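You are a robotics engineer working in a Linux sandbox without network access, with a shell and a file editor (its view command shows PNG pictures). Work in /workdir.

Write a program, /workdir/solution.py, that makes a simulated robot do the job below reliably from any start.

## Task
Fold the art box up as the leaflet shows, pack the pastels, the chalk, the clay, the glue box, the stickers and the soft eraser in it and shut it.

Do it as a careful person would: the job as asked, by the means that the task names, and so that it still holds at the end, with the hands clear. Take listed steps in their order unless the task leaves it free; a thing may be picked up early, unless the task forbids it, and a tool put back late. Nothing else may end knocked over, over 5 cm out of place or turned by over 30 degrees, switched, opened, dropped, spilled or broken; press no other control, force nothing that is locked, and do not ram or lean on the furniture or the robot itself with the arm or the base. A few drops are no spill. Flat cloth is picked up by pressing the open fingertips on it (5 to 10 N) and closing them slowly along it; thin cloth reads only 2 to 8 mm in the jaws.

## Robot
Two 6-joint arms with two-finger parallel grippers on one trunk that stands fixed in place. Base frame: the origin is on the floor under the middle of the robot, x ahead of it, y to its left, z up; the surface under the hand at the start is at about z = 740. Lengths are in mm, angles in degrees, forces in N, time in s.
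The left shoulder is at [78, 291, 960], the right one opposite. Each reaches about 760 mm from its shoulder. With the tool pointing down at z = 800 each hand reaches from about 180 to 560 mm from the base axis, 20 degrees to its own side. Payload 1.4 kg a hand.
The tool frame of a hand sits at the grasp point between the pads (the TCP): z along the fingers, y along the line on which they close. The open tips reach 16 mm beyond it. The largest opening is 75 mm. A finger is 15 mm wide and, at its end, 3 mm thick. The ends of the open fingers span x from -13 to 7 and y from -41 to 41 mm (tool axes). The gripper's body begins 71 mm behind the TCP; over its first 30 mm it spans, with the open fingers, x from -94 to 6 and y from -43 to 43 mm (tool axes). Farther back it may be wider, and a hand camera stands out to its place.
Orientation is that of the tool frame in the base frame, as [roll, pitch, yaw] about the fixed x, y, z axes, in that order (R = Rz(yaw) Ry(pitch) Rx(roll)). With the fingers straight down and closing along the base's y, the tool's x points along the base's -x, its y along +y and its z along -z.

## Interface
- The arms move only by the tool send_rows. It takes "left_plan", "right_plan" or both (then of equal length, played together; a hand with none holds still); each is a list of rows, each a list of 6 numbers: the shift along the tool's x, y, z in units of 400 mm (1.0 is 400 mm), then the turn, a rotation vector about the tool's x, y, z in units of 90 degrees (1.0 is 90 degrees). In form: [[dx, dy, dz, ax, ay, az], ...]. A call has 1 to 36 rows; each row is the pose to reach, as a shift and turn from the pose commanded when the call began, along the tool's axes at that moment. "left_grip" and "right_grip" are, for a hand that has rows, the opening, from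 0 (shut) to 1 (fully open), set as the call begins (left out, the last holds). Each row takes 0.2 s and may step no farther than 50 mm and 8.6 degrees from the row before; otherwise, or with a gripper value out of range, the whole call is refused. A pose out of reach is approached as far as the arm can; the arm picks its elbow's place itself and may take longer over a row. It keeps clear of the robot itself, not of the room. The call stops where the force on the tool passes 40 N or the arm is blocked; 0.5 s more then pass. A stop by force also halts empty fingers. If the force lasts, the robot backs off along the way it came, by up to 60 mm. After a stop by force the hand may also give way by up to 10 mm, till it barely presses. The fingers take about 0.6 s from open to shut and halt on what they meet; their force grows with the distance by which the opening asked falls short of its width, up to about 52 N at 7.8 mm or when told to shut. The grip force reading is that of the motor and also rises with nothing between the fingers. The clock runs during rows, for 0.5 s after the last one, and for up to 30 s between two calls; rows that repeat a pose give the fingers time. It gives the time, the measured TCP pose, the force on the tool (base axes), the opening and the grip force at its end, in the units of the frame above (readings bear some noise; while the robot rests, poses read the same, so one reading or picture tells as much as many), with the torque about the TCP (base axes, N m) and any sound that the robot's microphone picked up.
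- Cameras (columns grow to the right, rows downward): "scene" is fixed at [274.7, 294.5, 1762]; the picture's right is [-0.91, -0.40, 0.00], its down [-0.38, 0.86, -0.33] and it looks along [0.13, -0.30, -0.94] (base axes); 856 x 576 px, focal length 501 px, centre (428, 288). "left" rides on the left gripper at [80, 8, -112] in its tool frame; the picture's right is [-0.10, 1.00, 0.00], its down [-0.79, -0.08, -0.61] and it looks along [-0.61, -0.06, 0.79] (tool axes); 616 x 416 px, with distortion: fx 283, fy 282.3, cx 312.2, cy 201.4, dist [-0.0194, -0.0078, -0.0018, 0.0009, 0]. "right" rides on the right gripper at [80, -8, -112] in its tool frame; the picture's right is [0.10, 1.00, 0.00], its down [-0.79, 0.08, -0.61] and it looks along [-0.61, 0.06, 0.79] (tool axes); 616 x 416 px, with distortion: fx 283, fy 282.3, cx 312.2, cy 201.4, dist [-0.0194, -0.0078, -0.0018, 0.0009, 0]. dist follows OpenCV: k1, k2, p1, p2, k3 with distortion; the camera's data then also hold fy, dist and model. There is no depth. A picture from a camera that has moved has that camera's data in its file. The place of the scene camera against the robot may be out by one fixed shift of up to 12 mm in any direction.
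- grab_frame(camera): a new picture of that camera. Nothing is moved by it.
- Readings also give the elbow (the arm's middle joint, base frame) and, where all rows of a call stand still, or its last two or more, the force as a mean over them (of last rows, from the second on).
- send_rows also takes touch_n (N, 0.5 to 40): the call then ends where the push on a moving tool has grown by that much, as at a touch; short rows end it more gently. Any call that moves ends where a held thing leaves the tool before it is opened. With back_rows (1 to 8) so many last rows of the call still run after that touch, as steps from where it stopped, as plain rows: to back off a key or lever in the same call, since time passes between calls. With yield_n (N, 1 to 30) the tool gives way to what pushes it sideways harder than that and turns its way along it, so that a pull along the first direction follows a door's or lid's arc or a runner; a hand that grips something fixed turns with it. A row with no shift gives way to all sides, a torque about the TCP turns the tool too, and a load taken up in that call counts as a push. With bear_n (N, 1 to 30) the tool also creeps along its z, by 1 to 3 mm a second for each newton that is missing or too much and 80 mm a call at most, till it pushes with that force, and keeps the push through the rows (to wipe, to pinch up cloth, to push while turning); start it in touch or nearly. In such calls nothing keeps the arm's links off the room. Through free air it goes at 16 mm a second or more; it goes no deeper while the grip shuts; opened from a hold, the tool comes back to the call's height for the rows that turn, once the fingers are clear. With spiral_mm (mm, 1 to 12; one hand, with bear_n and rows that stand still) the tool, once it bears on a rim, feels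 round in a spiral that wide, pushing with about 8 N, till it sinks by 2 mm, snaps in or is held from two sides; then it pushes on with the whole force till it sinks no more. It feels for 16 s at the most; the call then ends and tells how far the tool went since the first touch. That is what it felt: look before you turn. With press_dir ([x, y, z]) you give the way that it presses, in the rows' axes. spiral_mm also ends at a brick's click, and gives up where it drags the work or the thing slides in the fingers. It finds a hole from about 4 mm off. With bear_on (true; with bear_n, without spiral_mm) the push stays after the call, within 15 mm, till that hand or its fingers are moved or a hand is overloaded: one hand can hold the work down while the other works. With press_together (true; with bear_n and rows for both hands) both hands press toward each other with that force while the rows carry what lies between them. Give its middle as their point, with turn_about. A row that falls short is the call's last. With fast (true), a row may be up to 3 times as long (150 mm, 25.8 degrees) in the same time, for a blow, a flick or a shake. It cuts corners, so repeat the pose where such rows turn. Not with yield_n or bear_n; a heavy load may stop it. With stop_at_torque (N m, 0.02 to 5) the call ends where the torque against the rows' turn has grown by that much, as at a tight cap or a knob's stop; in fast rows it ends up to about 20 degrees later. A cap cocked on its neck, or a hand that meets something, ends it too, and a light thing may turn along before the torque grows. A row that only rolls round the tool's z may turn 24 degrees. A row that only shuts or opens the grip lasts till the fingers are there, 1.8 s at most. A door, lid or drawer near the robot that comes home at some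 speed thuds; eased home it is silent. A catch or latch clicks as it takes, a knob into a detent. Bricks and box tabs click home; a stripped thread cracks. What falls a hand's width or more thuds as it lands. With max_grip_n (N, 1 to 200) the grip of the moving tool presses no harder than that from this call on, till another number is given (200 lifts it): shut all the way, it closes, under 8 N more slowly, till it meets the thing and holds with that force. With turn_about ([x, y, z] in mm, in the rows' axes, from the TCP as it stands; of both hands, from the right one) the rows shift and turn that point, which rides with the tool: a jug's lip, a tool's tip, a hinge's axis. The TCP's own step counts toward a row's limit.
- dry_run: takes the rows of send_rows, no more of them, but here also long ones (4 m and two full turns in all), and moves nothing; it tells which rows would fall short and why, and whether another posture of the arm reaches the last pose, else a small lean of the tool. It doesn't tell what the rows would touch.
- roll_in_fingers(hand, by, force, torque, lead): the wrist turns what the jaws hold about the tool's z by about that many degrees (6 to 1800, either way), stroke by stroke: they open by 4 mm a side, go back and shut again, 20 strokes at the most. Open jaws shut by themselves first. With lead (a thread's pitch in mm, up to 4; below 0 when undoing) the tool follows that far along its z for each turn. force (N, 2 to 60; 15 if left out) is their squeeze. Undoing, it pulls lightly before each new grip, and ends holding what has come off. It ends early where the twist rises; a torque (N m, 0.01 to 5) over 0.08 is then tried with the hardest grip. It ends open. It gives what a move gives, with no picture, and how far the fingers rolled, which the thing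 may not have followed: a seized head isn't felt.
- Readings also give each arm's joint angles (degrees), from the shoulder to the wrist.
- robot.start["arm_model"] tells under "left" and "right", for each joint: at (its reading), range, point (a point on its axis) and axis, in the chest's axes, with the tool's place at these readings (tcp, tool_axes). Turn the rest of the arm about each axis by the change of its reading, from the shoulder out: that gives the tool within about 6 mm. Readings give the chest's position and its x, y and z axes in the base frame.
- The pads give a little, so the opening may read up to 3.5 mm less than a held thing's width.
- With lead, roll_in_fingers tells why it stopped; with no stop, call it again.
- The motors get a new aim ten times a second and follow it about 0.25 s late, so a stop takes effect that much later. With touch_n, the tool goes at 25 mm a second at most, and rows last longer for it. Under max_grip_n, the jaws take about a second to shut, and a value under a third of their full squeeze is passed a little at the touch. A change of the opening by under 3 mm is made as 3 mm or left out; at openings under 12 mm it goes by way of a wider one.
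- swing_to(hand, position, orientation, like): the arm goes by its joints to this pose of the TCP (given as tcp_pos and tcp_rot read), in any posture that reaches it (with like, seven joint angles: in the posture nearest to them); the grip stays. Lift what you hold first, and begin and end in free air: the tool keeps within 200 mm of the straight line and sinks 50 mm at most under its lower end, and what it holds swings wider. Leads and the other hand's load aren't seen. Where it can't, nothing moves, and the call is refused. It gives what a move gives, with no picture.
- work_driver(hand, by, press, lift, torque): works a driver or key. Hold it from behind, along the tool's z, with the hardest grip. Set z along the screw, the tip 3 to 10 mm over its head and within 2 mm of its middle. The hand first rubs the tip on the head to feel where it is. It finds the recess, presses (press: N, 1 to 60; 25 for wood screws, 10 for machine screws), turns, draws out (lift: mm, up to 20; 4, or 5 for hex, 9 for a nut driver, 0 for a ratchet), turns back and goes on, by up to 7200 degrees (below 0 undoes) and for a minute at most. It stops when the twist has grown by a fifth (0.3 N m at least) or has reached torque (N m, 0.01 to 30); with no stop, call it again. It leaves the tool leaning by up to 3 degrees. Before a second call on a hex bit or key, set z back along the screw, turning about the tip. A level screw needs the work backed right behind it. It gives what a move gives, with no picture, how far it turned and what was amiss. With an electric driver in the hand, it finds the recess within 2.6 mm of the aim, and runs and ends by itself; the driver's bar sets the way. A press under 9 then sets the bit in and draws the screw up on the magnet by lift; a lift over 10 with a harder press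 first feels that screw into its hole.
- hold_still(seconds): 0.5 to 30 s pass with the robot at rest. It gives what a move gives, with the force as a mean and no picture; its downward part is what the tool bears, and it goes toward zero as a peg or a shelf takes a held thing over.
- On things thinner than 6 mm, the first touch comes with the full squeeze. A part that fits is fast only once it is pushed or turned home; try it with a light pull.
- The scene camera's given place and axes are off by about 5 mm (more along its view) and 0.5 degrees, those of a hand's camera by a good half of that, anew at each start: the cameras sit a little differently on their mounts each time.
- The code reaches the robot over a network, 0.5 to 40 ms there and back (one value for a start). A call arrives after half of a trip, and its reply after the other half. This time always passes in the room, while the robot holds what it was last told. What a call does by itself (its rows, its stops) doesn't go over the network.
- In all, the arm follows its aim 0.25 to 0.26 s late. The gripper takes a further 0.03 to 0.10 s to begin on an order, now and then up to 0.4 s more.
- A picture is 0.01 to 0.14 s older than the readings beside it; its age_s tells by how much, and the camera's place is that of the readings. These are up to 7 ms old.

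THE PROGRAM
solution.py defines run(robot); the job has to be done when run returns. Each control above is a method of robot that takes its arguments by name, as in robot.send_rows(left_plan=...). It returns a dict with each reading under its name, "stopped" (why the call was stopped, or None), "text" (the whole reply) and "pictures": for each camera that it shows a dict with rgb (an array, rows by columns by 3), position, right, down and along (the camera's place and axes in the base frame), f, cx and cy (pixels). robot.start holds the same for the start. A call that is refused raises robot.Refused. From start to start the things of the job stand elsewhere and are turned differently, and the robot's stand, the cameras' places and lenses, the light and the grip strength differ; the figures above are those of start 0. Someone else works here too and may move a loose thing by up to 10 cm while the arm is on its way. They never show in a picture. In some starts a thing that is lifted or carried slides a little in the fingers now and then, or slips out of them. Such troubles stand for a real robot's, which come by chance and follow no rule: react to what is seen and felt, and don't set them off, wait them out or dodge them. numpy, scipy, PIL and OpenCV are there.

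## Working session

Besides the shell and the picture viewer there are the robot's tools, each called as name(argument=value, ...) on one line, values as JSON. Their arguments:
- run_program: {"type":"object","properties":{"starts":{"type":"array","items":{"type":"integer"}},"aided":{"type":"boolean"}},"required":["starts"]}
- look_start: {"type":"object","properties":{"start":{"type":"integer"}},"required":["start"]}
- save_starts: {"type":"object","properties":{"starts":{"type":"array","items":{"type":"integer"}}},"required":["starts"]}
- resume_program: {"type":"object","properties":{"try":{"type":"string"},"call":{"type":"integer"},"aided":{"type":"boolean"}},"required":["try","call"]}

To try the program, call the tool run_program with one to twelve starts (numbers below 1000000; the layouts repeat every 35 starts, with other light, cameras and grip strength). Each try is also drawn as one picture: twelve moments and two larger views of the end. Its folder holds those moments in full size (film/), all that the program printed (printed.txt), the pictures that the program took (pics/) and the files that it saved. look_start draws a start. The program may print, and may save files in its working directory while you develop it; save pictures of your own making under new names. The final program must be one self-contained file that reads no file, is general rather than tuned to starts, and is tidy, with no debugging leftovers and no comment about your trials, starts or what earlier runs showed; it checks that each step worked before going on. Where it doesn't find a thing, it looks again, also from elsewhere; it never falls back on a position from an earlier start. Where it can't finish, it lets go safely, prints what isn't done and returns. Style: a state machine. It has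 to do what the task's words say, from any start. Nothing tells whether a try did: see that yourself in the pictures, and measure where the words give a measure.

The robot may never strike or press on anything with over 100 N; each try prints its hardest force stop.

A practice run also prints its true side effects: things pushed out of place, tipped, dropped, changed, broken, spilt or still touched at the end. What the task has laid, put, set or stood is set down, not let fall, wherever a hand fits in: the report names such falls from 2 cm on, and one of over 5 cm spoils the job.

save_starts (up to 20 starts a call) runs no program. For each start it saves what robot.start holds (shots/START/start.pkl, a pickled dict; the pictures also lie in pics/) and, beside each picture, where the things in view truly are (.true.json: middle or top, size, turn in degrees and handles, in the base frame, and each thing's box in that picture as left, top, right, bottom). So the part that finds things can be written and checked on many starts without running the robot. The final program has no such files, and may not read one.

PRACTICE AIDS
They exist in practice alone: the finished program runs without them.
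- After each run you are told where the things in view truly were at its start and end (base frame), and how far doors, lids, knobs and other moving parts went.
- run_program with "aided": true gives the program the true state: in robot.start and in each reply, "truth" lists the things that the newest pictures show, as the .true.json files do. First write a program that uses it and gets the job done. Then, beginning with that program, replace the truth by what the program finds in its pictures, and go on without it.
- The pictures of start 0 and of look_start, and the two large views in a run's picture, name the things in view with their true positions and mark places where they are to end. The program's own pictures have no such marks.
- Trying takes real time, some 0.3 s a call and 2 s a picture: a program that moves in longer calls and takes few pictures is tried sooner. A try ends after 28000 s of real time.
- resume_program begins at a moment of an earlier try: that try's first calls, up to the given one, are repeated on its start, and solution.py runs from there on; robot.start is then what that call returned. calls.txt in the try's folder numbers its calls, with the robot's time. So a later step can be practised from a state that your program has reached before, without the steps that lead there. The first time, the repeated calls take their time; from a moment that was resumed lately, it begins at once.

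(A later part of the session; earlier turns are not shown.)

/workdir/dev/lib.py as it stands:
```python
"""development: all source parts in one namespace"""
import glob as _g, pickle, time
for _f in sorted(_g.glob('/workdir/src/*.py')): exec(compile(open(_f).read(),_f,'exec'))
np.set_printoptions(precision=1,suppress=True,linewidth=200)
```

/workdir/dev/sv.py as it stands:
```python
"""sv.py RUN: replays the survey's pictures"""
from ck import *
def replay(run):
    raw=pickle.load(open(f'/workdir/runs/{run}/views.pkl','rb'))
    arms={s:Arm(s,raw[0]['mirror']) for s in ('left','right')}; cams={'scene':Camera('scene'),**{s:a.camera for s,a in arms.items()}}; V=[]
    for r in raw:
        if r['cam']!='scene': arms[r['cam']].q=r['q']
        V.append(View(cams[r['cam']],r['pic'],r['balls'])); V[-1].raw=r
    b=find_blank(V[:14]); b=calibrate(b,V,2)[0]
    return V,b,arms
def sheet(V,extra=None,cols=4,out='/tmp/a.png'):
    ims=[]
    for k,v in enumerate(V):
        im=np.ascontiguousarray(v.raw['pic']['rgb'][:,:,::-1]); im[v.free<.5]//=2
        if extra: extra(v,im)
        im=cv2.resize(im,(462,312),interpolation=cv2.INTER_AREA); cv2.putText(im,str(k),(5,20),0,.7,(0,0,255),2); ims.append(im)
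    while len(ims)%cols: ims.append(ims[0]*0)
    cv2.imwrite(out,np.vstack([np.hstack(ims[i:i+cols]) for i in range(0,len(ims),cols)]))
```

View /tmp/a.png

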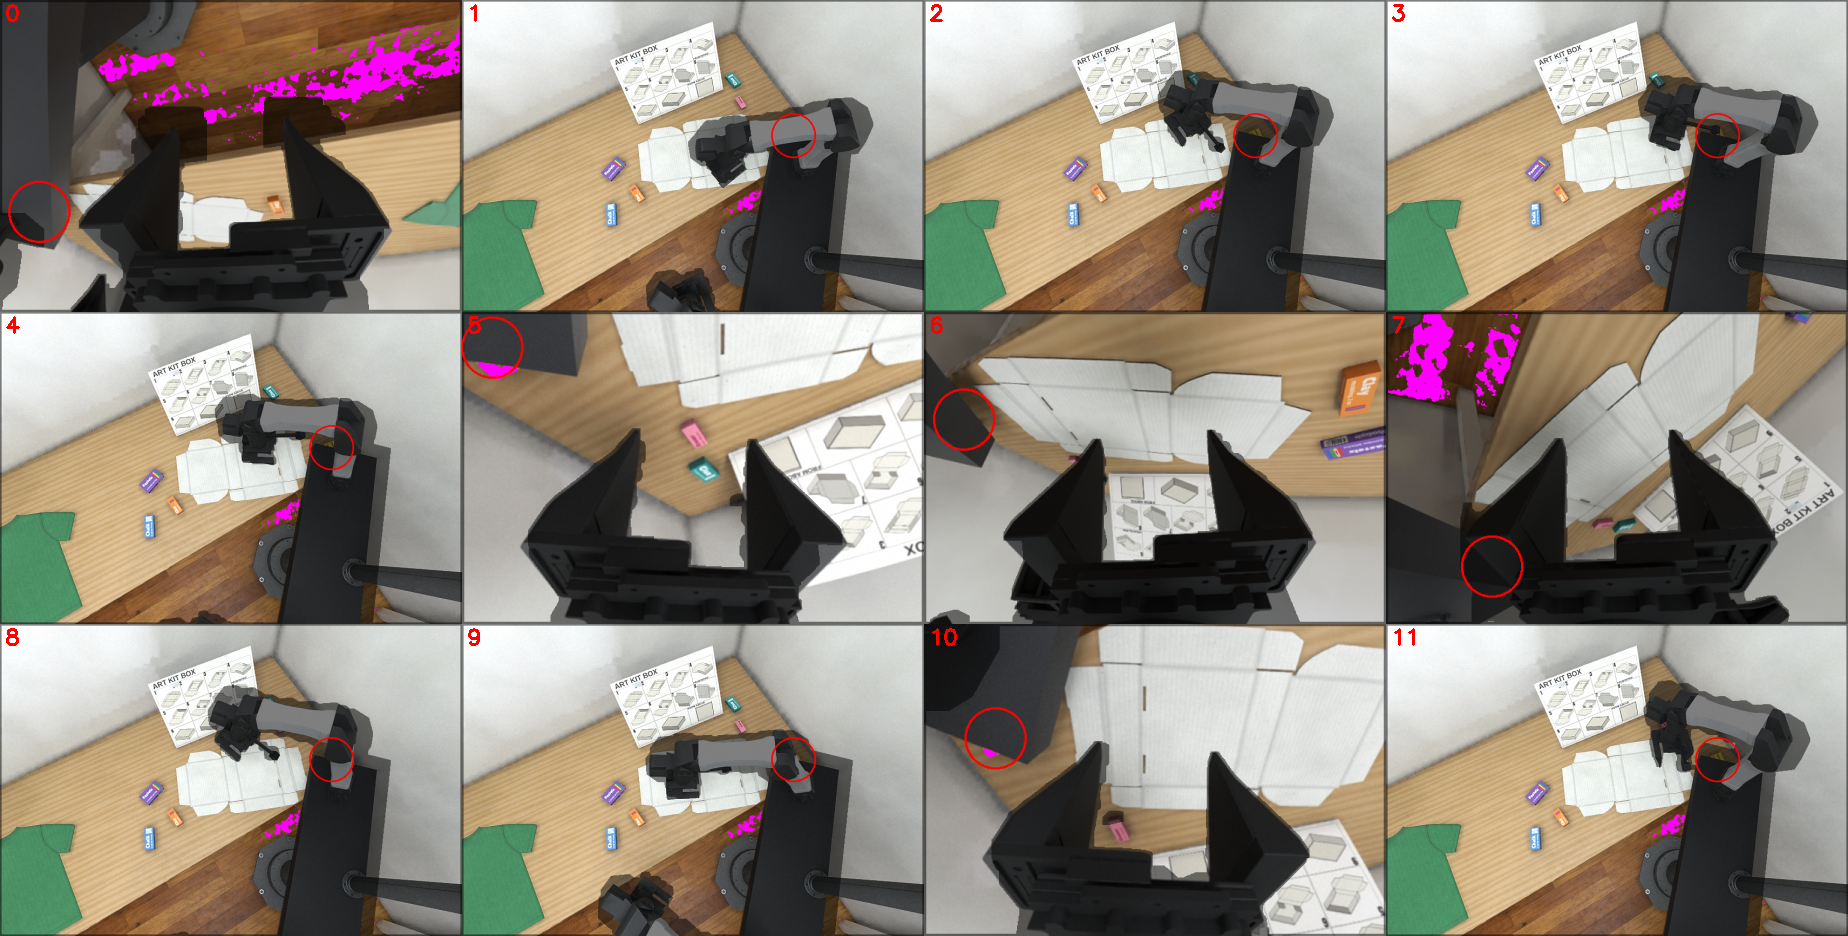

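```bash
cd /workdir; ls; wc -l src/*.py; cat dev/harness2.py; cat dev/q9.py
```

```text
bak
dev
pics
runs
shots
solution.py
src
start0
   147 src/a_math.py
   128 src/b_arm.py
    96 src/c_box.py
   140 src/d_view.py
   232 src/e_track.py
   223 src/e_where.py
   254 src/f_body.py
   324 src/h_moves.py
   201 src/i_survey.py
   463 src/j_work.py
   500 src/k_job.py
  2708 total
"""development only: truth-based look, checkpoints, snapshots"""
from lib import *
import re,glob,os,json,traceback
CAL25={'left':[0.24,0.26,0.29,-0.64,1.06,-2.56],'right':[0.29,-0.18,0.8,-1.46,0.75,2.89]}
LOG=[None]
def log(*a):
    if LOG[0] is None: LOG[0]=open('log.txt','w')
    print(*a,file=LOG[0],flush=True)
NAME={'art box':'floor','art box left side':'near','art box right side':'far','art box left front ear':'near_front_ear','art box right front ear':'far_front_ear',
'art box left back ear':'near_back_ear','art box right back ear':'far_back_ear','art box front wall':'front','art box wall top':'top','art box inner wall':'inner','art box back wall':'back',
'art box lid':'lid','art box lid flap':'flap','art box left lid wing':'near_wing','art box right lid wing':'far_wing'}
SHORT={n:''.join(w[0] for w in n.split('_')) if '_' in n else n for n in PANELS}
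class Count:
    def __init__(s,r,n): s.r=r; s.n=n; s.last=n; s.start=r.start; s.Refused=r.Refused
    def __getattr__(s,k):
        f=getattr(s.r,k)
        def g(**a):
            o=f(**a); s.n+=1
            if k!='grab_frame': s.last=s.n
            return o
        return g
def floor_from(T,prev):
    b=T.get('art box')
    if not b: return prev
    B=on_table(*b['centre'][:2],b['yaw']); P=[((0,0),b['centre'][:2])]
    if b['tilt']>2: return None
    for n,t in T.items():
        k=NAME.get(n)
        if k in('near','far','front','back'): P.append((PANELS[k].hinge,t['pivot'][:2]))
        if k=='lid' and 'art box back wall' in T: P.append(((0,86.6+53.1*cos(T['art box back wall']['now'])),t['pivot'][:2]))
        if k=='flap' and 'art box back wall' in T and 'art box lid' in T:
            a=T['art box back wall']['now']; P.append(((0,86.6+53.1*cos(a)+163.1*cos(a+T['art box lid']['now'])),t['pivot'][:2]))
    if len(P)<3: return B
    a=np.array([complex(*p[0]) for p in P]); c=np.array([complex(*p[1]) for p in P]); z=np.sum((c-c.mean())*np.conj(a-a.mean())); z/=abs(z); o=c.mean()-z*a.mean()
    return on_table(o.real,o.imag,np.degrees(np.angle(z)))
def mirror_truth(T,m):
    if m==1 or not T: return T or []
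    out=[]
    for t in T:
        t=dict(t); t['name']=t['name'].replace('left','@').replace('right','left').replace('@','right')
        for k in ('centre','pivot'):
            if k in t: t[k]=[t[k][0],-t[k][1],t[k][2]]
        if 'yaw' in t: t['yaw']=wrap(180-t['yaw'])
        out.append(t)
    return out
class Dev:
    log=staticmethod(log); mock=False
    def note(s,r):
        super().note(r); s.t=r['time_s']
        extra=[l for l in r.get('text','').split('\n') if l and not re.match(r'(left|right)_[a-z_ ]+: |chest|time_s|head pan|stops so far|(left|right) joints allow',l)]
        if extra: log('   >>',extra)
        return r
    def go(s,paths,openings=(),**k):
        for a,p in paths.items():
            m=s.margin(a,[x.pose for x in steps(p)],dict(openings).get(a,a.opening),skip=PANELS).min()
            if m<3-6*(a.load is not None): log('  CLOSE',a.side,round(m),app(inv(s.box.floor)@steps(p)[-1].pose,TIP))
        return super().go(paths,openings,**k)
    def play(s,commands,*a,**k):
        super().play(commands,*a,**k)
        for arm in commands:
            g=gap(arm.command,arm.reported)
            if not s.mock and g[0]>15 and not s.touching(arm): log('  OFF',arm.side,g,'call',s.robot.n,arm.q,arm.plain.inverse(arm.command)[0])
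    def touching(s,arm): return gap(arm.goal,arm.pose)[0]<12
    def route(s,a,*k):
        r=super().route(a,*k)
        if r[1]<0: log('  route',a.side,round(r[1]))
        return r
    def snap(s,tag,views=None,note=''):
        if s.mock: return
        views=views or [s.see(c) for c in (s.scene,s.left.camera,s.right.camera)]
        seen={t['name']:t for v in views for t in v.raw['truth']}; ims=[]
        for v in views:
            im=np.ascontiguousarray(v.raw['pic']['rgb'][:,:,::-1]); px=visible_edges(s.box,v).pixels if note else np.zeros((0,2))
            if not v.camera.arm:
                p=app(s.box.floor,[0,50,30]); u=v.project(p); k=v.focal[0]/np.linalg.norm(p-v.pose[:3,3])*1.0
                im=cv2.warpAffine(im,np.array([[1/k,0,308-u[0]/k],[0,1/k,208-u[1]/k]]),(616,416),flags=cv2.INTER_CUBIC); px=(px-u)/k+[308,208]
            for p in px: cv2.circle(im,tuple((p*16).astype(int)),14,(0,0,255),-1,cv2.LINE_AA,4)
            ims.append(im)
        im=np.hstack(ims); cv2.putText(im,f'{s.n} {tag}',(5,25),0,.8,(0,0,255),2); cv2.imwrite(f'snap_{s.n:02d}.png',im)
        ang={NAME[n]:t['now'] for n,t in seen.items() if 'now' in t and n in NAME}; b=seen.get('art box'); Bt=floor_from(seen,None)
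        if note: pickle.dump(dict(raw=[v.raw for v in views],before=s.before,box=s.box,cal={c.name:(c.mount,c.wood,c.arm and c.arm.kin.errors) for c in (s.scene,s.left.camera,s.right.camera)}),open(f'snap_{s.n:02d}.pkl','wb'))
        e='' if Bt is None else untwist(inv(s.shift@Bt)@s.box.floor)[[0,1,5]]
        log('SNAP',s.n,tag,note,s.box.floor[:2,3].round(),round(yaw_of(s.box.floor)),'err',e,'tilt',b and b['tilt'],' '.join(f"{SHORT[n]}={v:.0f}"+(f"/{ang[n]:.0f}" if n in ang and abs(ang[n]-v)>2.5 else '' if n in ang else '?') for n,v in s.box.angles.items() if n in tag.split() or abs(ang.get(n,v)-v)>2.5)); s.n+=1
    def look(s,*a,**k):
        if s.mock: return
        s.before=(s.box,a,k); super().look(*a,**k); s.snap(' '.join(k) or 'look',s.views,f'{borne_out(s.box,s.views):.2f}')
    def inspect(s,arm,*a,**k):
        if s.mock: return s.face_panels(arm,k)
        return super().inspect(arm,*a,**k)
    def hover(s,arm,T,o):
        if s.mock: s.see=lambda c:None
        return super().hover(arm,T,o)
    def find_again(s,name,views=(),looks=0):
        if s.mock: return looks and s.face_thing(min((s.left,s.right),key=lambda a:gap(a.pose,s.blocks[name].pose)[0]),name)
        super().find_again(name,views,looks)
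    def found(s,name,views,b):
        t={t['name']:t for v in views for t in v.raw['truth']}.get(name)
        pickle.dump(dict(raw=[v.raw for v in views],poses=[v.pose for v in views],wood=[v.camera.wood for v in views],name=name,box=s.box,blocks=s.things(name),before=s.blocks.get(name),shift=s.shift),open(f'thing_{s.robot.n:03d}.pkl','wb'))
        if t and b: log('  found',name,b.pose[:3,3],'err',b.pose[:3,3]-app(s.shift,t['centre']),round(wrap(yaw_of(b.pose)-t['yaw'],90 if name=='stickers' else 180)),b.size,'tilt',t.get('tilt'),'views',len(views))
    def rep(s,tag,a,off=TIP):
        T=a.pose; B=s.box.floor; log(f'  {tag}: {a.side[0]} tip',app(inv(B)@T,off),'err',B[:3,:3].T@(app(T,off)-app(a.goal,off)),np.degrees(B[:3,:3].T@logr(T[:3,:3]@a.goal[:3,:3].T)),'F',B[:3,:3].T@a.force,'w',a.opening)
    def see(s,cam):
        balls=[a.kin.balls(a.q,a.opening) for a in (s.left,s.right)]; balls=[np.concatenate(p) for p in zip(*balls)]
        g=s.robot.grab_frame(camera=cam.name); p=g['pictures'][cam.name]; p=p if s.mirror==1 else reflected(p); v=View(cam,p,balls)
        v.raw=dict(cam=cam.arm.side if cam.arm else 'scene',pic=p,balls=balls,q=v.q,truth=mirror_truth(g.get('truth'),s.mirror),mirror=s.mirror,arms={a.side:(a.q,a.reported,a.command,a.opening) for a in (s.left,s.right)}); return v
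    def recover(s):
        if s.mock: raise RuntimeError('recover')
        return super().recover()
    def record(s,views): pickle.dump([v.raw for v in views],open('views.pkl','wb'))
    def survey(s):
        r=super().survey()
        if r!='survey':
            import shots; n=int(os.getcwd().split('start')[-1]); T={t['name']:t for t in mirror_truth(list(shots.truth(n%35).values()),s.mirror)}; b=T['art box']; s.shift=s.box.floor@inv(floor_from(T,None))
            log('blank',s.box.floor[:2,3],round(yaw_of(s.box.floor),1),'err',s.box.floor[:2,3]-b['centre'][:2],round(wrap(yaw_of(s.box.floor)-b['yaw']),1),'offsets',s.left.kin.errors,s.right.kin.errors)
            log('things',[(k[:4],(*(s.blocks[k].pose[:2,3]-T[k]['centre'][:2]).round().astype(int).tolist(),round(wrap(yaw_of(s.blocks[k].pose)-T[k]['yaw'],90 if k=='stickers' else 180)),s.blocks[k].size[2]) if k in s.blocks and k in T else k in s.blocks) for k in THINGS])
            log('table',s.table.pose[:2,3],round(yaw_of(s.table.pose),1),s.table.walls)
        return r
class DevJob(Dev,Job): pass
View.__getstate__=lambda v:{k:x for k,x in v.__dict__.items() if k not in('blue','hue','card','blank','raw')}
def launch(robot,stop=None,cls=DevJob):
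    t=robot.start.get('time_s',0); ck=None; mock=type(robot).__name__=='Mock'
    if t>0:
        best=min(glob.glob('/workdir/runs/*/k2_*.pkl'),key=lambda f:(round(abs(float(f.split('_')[-1][:-4])-t),1),-os.path.getmtime(f)))
        ck=pickle.load(open(best,'rb')); log('resume',best,t)
    if ck is None:
        j=cls(Count(robot,0)); state=getattr(j,'first','survey')
    else:
        j=cls.__new__(cls); j.__dict__.update(visits=Counter(),working='survey'); j.__dict__.update(ck['d']); j.robot=Count(robot,ck['n']); state=ck['state']
    j.n=0; j.mock=mock; robot_job[0]=j
    import lib; lib.print=lambda *a:log('PRINT',*a)
    try:
        while state and state!=stop:
            t0=time.process_time()
            state=j.step(state) if state in STATES else getattr(j,state)()
            if not mock: pickle.dump(dict(d={k:v for k,v in j.__dict__.items() if k not in('robot','views','see')},n=j.robot.last,state=state),open(f'k2_{state}_{j.t:.2f}.pkl','wb'))
            log(f'== {state} at call {j.robot.last}, {j.t:.0f} s, cpu {time.process_time()-t0:.1f}')
            if j.visits['recover']>MAXREC: break
    except Exception:
        log(''.join(traceback.format_exc().splitlines(True)[3:]))
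        if mock: raise
MAXREC=5
robot_job=[None]
from sv import *
import sys,shots
ims=[]
for run in sys.argv[1:]:
    V,b,arms=replay(run); n=int(run.split('start')[1]); tb=Table(V,b,[]); t0=time.time(); C=tb.crop(V,b); print('crop',time.time()-t0)
    out=[]
    for name in THINGS:
        T=shots.truth(n%35).get(name); f=find_thing(name,C,b,where=tb.top()&~footprint(b))
        out.append((name,f and T and (f.pose[:2,3]-np.array(T['centre'][:2])*[1,V[0].raw['mirror']]).round().tolist()))
    print(run,out,tb.pose[:2,3],yaw_of(tb.pose),tb.walls)
    wood,seen=from_above(C,(v.like((0,0),.15) for v in C))
    im=np.dstack([tb.top()*80+(tb.clearance<0)*170,np.clip(wood*seen,0,1)*255,np.clip(seen,0,1)*200]).astype(np.uint8); ims.append(cv2.resize(im[::-1,::-1],None,fx=2,fy=2,interpolation=0))
cv2.imwrite('/tmp/a.png',np.hstack(ims))
```

```bash
cd /workdir; cat src/e_where.py; cat src/i_survey.py
```

```text
# ---------------------------------------------------------------- finding things on the table

CELL = 4
GRID = np.stack(np.meshgrid(np.arange(-20, 900, CELL), np.arange(-820, 820, CELL), indexing='ij'), -1).astype(float)
Thing = namedtuple('Thing', 'size hue')
THINGS = {
    'pastels': Thing((92, 54, 17), (0.08, 0.8)),
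    'glue box': Thing((72, 40, 20), (-0.85, 0.29)),
    'stickers': Thing((50, 50, 20), (-0.03, -0.74)),
    'chalk': Thing((85, 36, 21), (-0.62, 0.7)),
    'clay': Thing((75, 30, 18), (0.36, -0.36)),
    'soft eraser': Thing((60, 26, 16), (0.3, 0.45)),
}


def from_above(views, images, height=0):
    """For each cell of the table: the images' mean value there, and how many of the views see it."""
    total = seen = 0
    for view, image in zip(views, images):
        points = np.dstack([GRID, np.full(GRID.shape[:2], TABLE + height)])
        pixels, steep = view.project(points), np.clip(-4 * unit(points - view.pose[:3, 3])[..., 2] - 0.6, 0, 1)
        total, seen = total + steep * sample(image * view.free, pixels), seen + steep * sample(view.free, pixels)
    return (total / (seen + 0.3)).astype(np.float32), seen


def footprint(box, margin=0):
    """The cells that lie under the box or within margin of it."""
    cells = np.zeros(GRID.shape[:2], np.uint8)
    for name in NAMES:
        corners = (box.corners(name)[:, :2] - GRID[0, 0]) / CELL
        cv2.fillConvexPoly(cells, np.round(corners[:, ::-1]).astype(np.int32), 1)
    return ndimage.distance_transform_edt(1 - cells) * CELL <= margin


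def blank_guesses(views):
    """The places that look like card of the flat blank's shape amid wood, the likeliest first."""
    middle, half, boxes = np.array(GRID.shape[:2]) // 2, 100, []
    shape = Box(on_table(*GRID[tuple(middle)], 0))
    inner, outer = (footprint(shape, margin)[tuple(slice(k - half, k + half + 1) for k in middle)] for margin in (0, 30))
    kernel = (inner / inner.sum() - (outer ^ inner) / (outer ^ inner).sum()).astype(np.float32)
    for names in (['scene'], ['left'], ['right'], ['scene', 'left', 'right']):
        some = [view for view in views if view.camera.name in names]
        evidence, guesses = from_above(some, [view.blank for view in some])[0], []
        for yaw in range(-180, 180, 4):
            turned = cv2.warpAffine(kernel, cv2.getRotationMatrix2D((half, half), yaw, 1), kernel.shape)
            score = cv2.filter2D(evidence, -1, turned, borderType=cv2.BORDER_CONSTANT) * (GRID[..., 0] < 650)
            guesses.append((score.max(), *GRID.reshape(-1, 2)[score.argmax()], yaw))
        best = max(guesses)
        reverse = max(guess for guess in guesses if abs(wrap(guess[3] - best[3])) > 120)
        boxes += [Box(on_table(*guess[1:])) for guess in (best, reverse)]
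    return sorted(boxes, key=lambda box: -sum(max(swivel(box, view, 10)[1], 0) for view in views))


def find_blank(views):
    """The flat blank, with the cameras calibrated on it; None if the pictures do not bear out any guess."""
    for box in blank_guesses(views)[:4]:
        for view in views:
            view.camera.mount = np.zeros(6)
            if view.camera.arm:
                view.camera.arm.kin = Kinematics(view.camera.arm.side, 0 * ARM_DOUBT)
        for doubt in (10, 6, 3):
            box, sighted = calibrate(box, views, doubt)
        if len(sighted) > 0.6 * len(views):
            return box
    return None


class Table:
    """The table's front edge, the walls round the table and what stands on it."""
    LEAN = 0.3  # how far the leaflet leans back for each mm of its height

    def __init__(self, views, blank, things):
        wood, seen = from_above([view.only(1) for view in views], (view.like((0, 0), 0.15) for view in views))
        known = footprint(blank, 12)
        for block in things:
            known |= block.room(np.dstack([GRID, np.full(known.shape, block.pose[2, 3])]), 0) < 25
        votes = np.where(known, 0, (wood - 0.45) * np.minimum(seen, 1))
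        self.pose = self.front_edge(votes, blank)
        x, y = np.moveaxis(app(inv(self.pose), np.dstack([GRID, 0 * seen]))[..., :2], -1, 0)
        bare = ndimage.binary_opening((wood * seen > 0.6) | (wood > 0.5) | known, np.ones((3, 3))) & (x > 0)
        parts = ndimage.label(bare)[0]
        bare = parts == np.bincount(parts[parts > 0]).argmax()
        self.walls = []
        for across, normal in ((x, (1, 0, 0)), (y, (0, 1, 0)), (-y, (0, -1, 0))):
            end = np.percentile(across[bare], 99.9)
            beyond = (across > end + 10) & (across < end + 40) & (x > 0) & (seen > 0.5)
            if beyond.sum() > 100:
                self.walls.append((self.pose[:3, :3] @ normal, end + self.pose[:3, 3] @ self.pose[:3, :3] @ normal))
        clutter = ndimage.binary_opening(~bare & (x > 60) & (seen > 0.5), np.ones((17, 17)))
        self.clearance = CELL * np.float32(ndimage.distance_transform_edt(~clutter) - ndimage.distance_transform_edt(clutter))
        self.bare = bare

    @staticmethod
    def front_edge(votes, blank):
        """The frame, with x into the table, on the line ahead that has the most wood just behind it and the least just before."""
        near, best = np.linalg.norm(GRID - blank.floor[:2, 3], axis=-1) < 600, (-np.inf, None)
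        for yaw in np.arange(-70, 70, 0.5):
            ahead = np.array([cos(yaw), sin(yaw)])
            depths = np.arange(100, max(blank.floor[:2, 3] @ ahead, 200), 2)
            score = np.correlate(np.histogram(GRID[near] @ ahead, depths, weights=votes[near])[0], np.repeat([-1, 1], 20), 'same')
            if score.max() > best[0]:
                best = score.max(), pose([*depths[score.argmax()] * ahead, TABLE], Rz(yaw))
        return best[1]

    def depth(self, points):
        """How far behind the front edge each point lies."""
        return (points[..., :2] - self.pose[:2, 3]) @ self.pose[:2, 0]

    def top(self):
        """The cells between the front edge and the walls."""
        return np.all([self.depth(GRID) > 10] + [GRID @ normal[:2] < end + 15 for normal, end in self.walls], 0)

    def crop(self, views, box):
        """The same views without what lies before the table's edge, but for the box."""
        blocks = Block(self.pose @ pose([1003, 0, 0]), (2000, 4000, 1)), Block(up(box.floor, 25), (203, 173, 50))
        return [view.only(np.maximum(*map(view.meets, blocks))) for view in views]

    def room(self, centres, radii):
        cells = np.clip(np.round((centres[..., :2] - GRID[0, 0]) / CELL).astype(int), 0, np.array(GRID.shape[:2]) - 1)
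        room = self.clearance[cells[..., 0], cells[..., 1]] + self.LEAN * np.clip(centres[..., 2] - radii - TABLE, 0, 100)
        for normal, end in self.walls:
            room = np.minimum(room, end - centres @ normal)
        return room - radii


COMPASS = np.stack([cos(np.arange(0, 360, 15)), sin(np.arange(0, 360, 15))])


def coloured(view, name):
    """1 for the pixels that have a thing's own colour, full or washed out."""
    hue = np.float32(THINGS[name].hue)
    reach = min(0.55 * np.linalg.norm(hue), 0.55 * np.linalg.norm(hue - CARD_HUE) + 0.05, 0.4)
    return ((view.like(hue, reach) + view.like(0.65 * hue, 0.45 * reach)) * view.free > 0).astype(np.uint8)


def in_sight(view, point, box, blocks):
    """1 for the pixels in which neither the robot, the box nor one of the blocks hides what lies round a point."""
    eye, hidden = view.pose[:3, 3], np.zeros(view.free.shape, np.uint8)
    shapes = [box.corners(name) for name in NAMES if app(inv(box[name]), [eye, point])[:, 2].prod() < 0]
    for block in blocks:
        local = app(inv(block.pose), [eye, point]) / block.size
        if not ((local.min(0) > 0.5) | (local.max(0) < -0.5)).any():
            shapes.append(block.corners())
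    for corners in shapes:
        if app(inv(view.pose), corners)[:, 2].min() > 20:
            cv2.fillConvexPoly(hidden, cv2.convexHull(view.project(corners).astype(np.int32)), 1)
    return view.free * (1 - hidden)


Patch = namedtuple('Patch', 'view rim scale')  # the scale is in pixels per mm


def patch_round(view, mask, point, length):
    """What has a thing's colour round a point; None if that is too little."""
    scale = view.focal[0] / np.linalg.norm(point - view.pose[:3, 3])
    size = int(6 * scale) // 2 * 2 + 3
    patches = cv2.morphologyEx(cv2.morphologyEx(mask, cv2.MORPH_CLOSE, np.ones((size, size))), cv2.MORPH_OPEN, np.ones((3, 3)))
    _, labels, stats, middles = cv2.connectedComponentsWithStats(patches)
    areas = stats[:, 4] / scale ** 2
    near = (np.linalg.norm(middles - view.project(point), axis=1) < (length / 2 + 20) * scale) & (areas > 60) & (areas < 9000)
    if areas[near].sum() < 400:
        return None
    return Patch(view, np.vstack(cv2.findContours(near[labels].astype(np.uint8), cv2.RETR_EXTERNAL, cv2.CHAIN_APPROX_NONE)[0])[:, 0], scale)


def fit_thing(size, patches, point, box, blocks):
    """How badly a thing of this size that lies at the height of a point fits the patches, and the thing as it fits best."""
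    shapes, best = [], (np.inf, None)
    for view, rim, scale in patches:
        sight = cv2.erode(in_sight(view, point + [0, 0, size[2] / 2], box, blocks), np.ones((int(2 * scale) * 2 + 7,) * 2))
        reaches = rim @ COMPASS
        whole = reaches[sight[rim[:, 1], rim[:, 0]] < 0.5].max(0, initial=-np.inf) < reaches.max(0) - 8 * scale
        if whole.sum() > 6:
            shapes.append((view, reaches.max(0), whole, scale))
    if max((whole.sum() for _, _, whole, _ in shapes), default=0) < 14:
        return best

    def lying(x, size):
        return Block(pose([*x[:2], point[2] + size[2] / 2], Rz(x[2])), size)

    def misses(x, size):
        corners = lying(x, size).corners()
        gaps = [((view.project(corners) @ COMPASS).max(0) - reach, whole, scale) for view, reach, whole, scale in shapes]
        return np.concatenate([np.where(whole, gap, np.minimum(gap, 0)) / (0.5 + scale) for gap, whole, scale in gaps])

    middle = optimize.least_squares(lambda x: misses([*x, 0], (size[1],) * 2 + size[2:]), point[:2], loss='soft_l1', max_nfev=8).x
    for order, doubt in (((0, 1, 2), 1), ((0, 2, 1), 2), ((1, 2, 0), 2)):
        faces = tuple(size[k] for k in order)
        yaw = min(range(0, 180, 15), key=lambda yaw: np.abs(misses([*middle, yaw], faces)).sum())
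        fit = optimize.least_squares(misses, [*middle, yaw], loss='cauchy', f_scale=2, args=(faces,), max_nfev=25)
        miss = doubt * np.minimum(np.abs(fit.fun), 6).sum() / sum(whole.sum() for _, _, whole, _ in shapes)
        if miss < best[0]:
            best = miss, lying(fit.x, faces)
    return best


def lies_flat(block, blocks):
    """Whether a thing lies by itself on the table or the box's floor, or else on one of the blocks."""
    if block.bottom() < TABLE + 4:
        return all(other.room(block.outline(), 0).min() > -6 for other in blocks)
    return any(abs(other.top() - block.bottom()) < 1 and other.room(block.pose[:3, 3] - [0, 0, block.size[2] / 2], 0) < 4 for other in blocks)


def find_thing(name, views, box, blocks=(), where=True, height=10):
    """A thing in one of the cells where, at about that height, amid the box and other blocks; None if it is not seen clearly."""
    size, masks = THINGS[name].size, [coloured(view, name) for view in views]
    share = from_above(views, masks, height)[0]
    score = (cv2.GaussianBlur(share, (0, 0), 12 / CELL) - cv2.GaussianBlur(share, (0, 0), 45 / CELL)
             - 3 * cv2.dilate(np.maximum(cv2.blur(share, (30, 30)) - 0.45, 0), np.ones((41, 41)))) * where
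    peaks = sorted(np.argwhere((score > 0.12) & (score == cv2.dilate(score, np.ones((21, 21))))).tolist(), key=lambda k: -score[tuple(k)])
    best = 3.2, None
    for point in (np.r_[GRID[tuple(k)], TABLE + height] for k in peaks[:4]):
        patches = list(filter(None, (patch_round(view, mask, point, size[0]) for view, mask in zip(views, masks))))
        levels = [TABLE + CARD * (outside(box.corners('floor')[:, :2], point) < 0)]
        levels += [block.top() for block in blocks if block.room(point, 0) < size[0]]
        for level in levels + [TABLE + 12, TABLE + 30, TABLE + 50]:
            if level in levels or best[0] > 1.5:
                miss, block = fit_thing(size, patches, np.r_[point[:2], level], box, blocks)
                miss = miss if block and lies_flat(block, blocks) else 1.3 * miss + 0.5
                best = min(best, (miss, block), key=lambda fit: fit[0])
    return best[1]


# ---------------------------------------------------------------- looking round

# where the left hand stands to look round (x, y, heading, pitch); the right one stands opposite, but not as far out
STATIONS = ((330, 230, -55, 5), (350, 300, -5, 15), (340, 310, 40, 5), (260, 470, 15, 0), (320, 310, -10, -15))
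MORE_STATIONS = ((430, 330, 25, 10), (440, 200, -20, 5), (280, 320, 70, -10), (400, 330, -40, -10))


class Lost(Trouble):
    """The pictures do not show the box near where it was."""


class Lookout(Body):
    """Finds the box, the things and the table, and keeps track of them."""
    table = None

    def rest(self, arm):
        """Takes an arm out of the way, to its own side."""
        if gap(arm.goal, REST[arm.side]).max() > 1:
            self.travel(arm, REST[arm.side])

    def look_round(self, stations):
        """Pictures of the whole table, from both hands and from the scene camera."""
        views = []
        for x, y, heading, pitch in stations:
            for arm in (self.left, self.right):
                out, turn = (y, heading) if arm.name == 'left' or y < 400 else (330, 0)
                station = pose([x, -out * arm.kin.sign, 965], hand_down(-turn * arm.kin.sign, pitch))
                if self.margin(arm, [station], OPEN)[0] > 0:
                    with contextlib.suppress(NoWay):
                        self.travel(arm, station, OPEN)
            views += [self.see(self.left.camera), self.see(self.right.camera)]
            views += [self.see(self.scene)] if abs(heading) > 5 else []
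        return views

    def look_at_blank(self, arm, count=5):
        """Pictures of the blank's corners from postures that differ as much as they can."""
        random = np.random.default_rng(0)
        corners = [app(self.box.floor, [x, y, 0]) for x in (-110, 110) for y in (-120, 120)]
        poses = np.array([tip_at(corners[k % 4], hand_down(*random.uniform([-100, -30, -30], [100, 30, 30])),
                                 (-20, 0, random.uniform(130, 220))) for k in range(600)])
        poses = poses[self.margin(arm, poses, OPEN, touching=()) > 20]
        postures, chosen = arm.solve(poses)[0], []
        spacing = np.linalg.norm(postures - postures.mean(0), axis=1)
        for _ in range(min(count, len(poses))):
            chosen.append(spacing.argmax())
            spacing = np.linalg.norm(postures[:, None] - postures[chosen], axis=-1).min(1)
        views = []
        while chosen:
            chosen.sort(key=lambda k: -np.linalg.norm(postures[k] - arm.q))
            self.travel(arm, poses[chosen.pop()])
            views.append(self.see(arm.camera))
        self.rest(arm)
        return views

    def look(self, doubt=ON_TABLE, earlier=(), **ranges):
        """Brings the box up to date from all three cameras; if its edges are not where they were, it is sought anew."""
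        before = self.box
        if doubt is not IN_HAND:
            self.box = self.box.but(on_table(*self.box.floor[:2, 3], yaw_of(self.box.floor)))
        self.views = [self.see(camera) for camera in (self.scene, self.left.camera, self.right.camera)] + list(earlier)
        box = track(self.box, self.views, ranges, doubt).box
        share = borne_out(box, self.views)
        if share < 0.55 and doubt is not IN_HAND:
            self.log('  lost', round(share, 2))
            for view in self.views:
                view.pose = view.expected()
            other = track(locate(self.box, self.views), self.views, ranges, 2.5 * ON_TABLE).box
            box = other if borne_out(other, self.views) > share + 0.1 else box
            if borne_out(box, self.views) < 0.35:
                raise Lost('the box is not where it was')
        self.box = box
        self.blocks.update({name: Block(box.floor @ inv(before.floor) @ block.pose, block.size)
                            for name, block in self.blocks.items() if name in THINGS and before.holds(block)})

    def seek_box(self):
        """Looks all round for a box that has strayed far."""
        self.box = locate(self.box, self.look_round(STATIONS), 3)
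        for arm in (self.left, self.right):
            self.rest(arm)

    def vantage(self, arm, middle, sights, shun):
        """A pose, unlike those of the views in shun, from which the hand's camera sees the most of something round a point.

        For a view, sights gives each part's points that are in sight and how many it has in all.
        """
        random = np.random.default_rng(len(shun))
        poses = np.array([tip_at(middle, hand_down(*random.uniform([-130, -25, -25], [130, 30, 25])),
                                 random.uniform([-20, -40, 90], [30, 40, 210])) for _ in range(300)])
        poses = poses[self.margin(arm, poses, OPEN, touching=()) > 15][:60]
        partner, view = self.other(arm), copy.copy(arm.camera.latest)
        centres, radii = partner.kin.balls(partner.q, partner.opening)

        def worth(T):
            view.pose, shares = T @ arm.camera.seat, []
            for points, count in sights(view):
                rays, balls = points - view.pose[:3, 3], centres - view.pose[:3, 3]
                along = np.clip(rays @ balls.T / (rays ** 2).sum(1, keepdims=True), 0, 1)
                shares.append(np.sqrt((np.linalg.norm(along[..., None] * rays[:, None] - balls, axis=-1) > radii + 12).all(1).sum() / count))
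            alike = sum(np.exp(-np.linalg.norm(view.pose[:3, 3] - other.pose[:3, 3]) / 80) for other in shun)
            return np.mean(shares) + min(shares) - alike - gap(T, arm.pose) @ [0.0005, 0.002]

        return max(poses, key=worth, default=arm.pose)

    def face_panels(self, arm, ranges, shun=()):
        """Takes a hand to where its camera sees some panels wherever they are in their ranges."""
        states = [self.box] + [self.box.but(**{name: ends[k] for name, ends in ranges.items()}) for k in (0, 1)]

        def sights(view):
            return [(edges.points[edges.panel == k], (RIM_PANEL == k).sum()) for box in states
                    for edges in [visible_edges(box, view, np.isin(NAMES, list(ranges)))] for k in map(NAMES.index, ranges)]

        self.travel(arm, self.vantage(arm, np.mean([box.corners(name).mean(0) for box in states for name in ranges], 0), sights, shun), OPEN)

    def face_thing(self, arm, name, shun=()):
        """Takes a hand to where its camera sees a thing and the room round it."""
        block = self.blocks[name]
        points = np.vstack([Block(block.pose, np.add(block.size, [more, more, 0])).corners() for more in (0, 12, 24)])

        def sights(view):
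            sight = in_sight(view, block.pose[:3, 3], self.box, self.things(but=name))
            return [(points[sample(sight, view.project(points)[None])[0] > 0.5], len(points))]

        self.travel(arm, self.vantage(arm, block.pose[:3, 3], sights, shun), OPEN)

    def inspect(self, arm, doubt=ON_TABLE, **ranges):
        """Measures some creases with the help of a free hand, from one place after another till they are seen well."""
        earlier, expected = [], self.box.angles
        for _ in range(3):
            self.box = self.box.but(**expected)
            self.face_panels(arm, ranges, earlier)
            self.look(doubt, earlier, **ranges)
            earlier.append(arm.camera.latest)
            evidence = [support(self.box, self.views, np.isin(NAMES, name)) for name in ranges]
            self.log('  evidence', np.round(evidence).tolist())
            if all(found > max(0.5 * count, 8) for found, count in evidence):
                return

    def things(self, but=None):
        return [block for name, block in self.blocks.items() if name in THINGS and name != but]

    def find_near(self, name, views, looks):
        """A thing that is near where it was: in these pictures or, after at least so many looks, in those of the nearer hand."""
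        before = self.blocks[name]
        near = np.linalg.norm(GRID - before.pose[:2, 3], axis=-1) < 160
        arm = min((self.left, self.right), key=lambda arm: gap(arm.pose, before.pose)[0])
        for look in range(4):
            if look:
                with contextlib.suppress(NoWay):
                    self.face_thing(arm, name, [view for view in views if view.camera is arm.camera])
                views += [self.see(arm.camera), self.see(self.scene)]
            if look >= looks:
                block = find_thing(name, views, self.box, self.things(but=name), near, before.pose[2, 3] - TABLE)
                if block and (lies_flat(block, self.things(but=name)) or look > 1):
                    return block
        return None

    def find_again(self, name, views=(), looks=0):
        """Brings a thing up to date: from close by if it is near where it was, else by looking all round."""
        views = list(views)
        block = self.find_near(name, views, looks) if name in self.blocks else None
        for stations in (STATIONS, MORE_STATIONS):
            if block is None:
                views += self.look_round(stations)
                block = find_thing(name, views, self.box, self.things(but=name), self.table.top())
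                for arm in (self.left, self.right):
                    self.rest(arm)
        self.found(name, views, block)
        if block is None:
            if name in self.blocks and not self.box.holds(self.blocks[name]):
                del self.blocks[name]
            raise Trouble(f'the {name} is not to be seen')
        self.blocks[name] = block

    def survey(self):
        for arm in (self.left, self.right):
            self.anchor(arm)
        views = self.look_round(STATIONS)
        self.record(views)
        blank = find_blank(views)
        if blank is None:
            views += self.look_round(MORE_STATIONS)
            blank = find_blank(views)
        if blank is None:
            raise Trouble('the flat box is not to be seen')
        if blank.floor[1, 1] < 0 and self.mirror == 1:
            self.reset(-1)
            return 'survey'
        self.box, self.blocks['table'] = blank, Table(views, blank, [])
        views += self.look_at_blank(self.right) + self.look_at_blank(self.left)
        self.box = calibrate(blank, views, 2)[0]
        self.record(views)
        for stations in ((), MORE_STATIONS):
            if any(name not in self.blocks for name in THINGS):
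                views += self.look_round(stations)
                found = {name: find_thing(name, views, self.box, where=self.blocks['table'].top() & ~footprint(self.box)) for name in THINGS}
                self.blocks.update({name: block for name, block in found.items() if block})
        self.table = self.blocks['table'] = Table(views, self.box, self.things())
        self.record(views)
        return 'plan_work'
```

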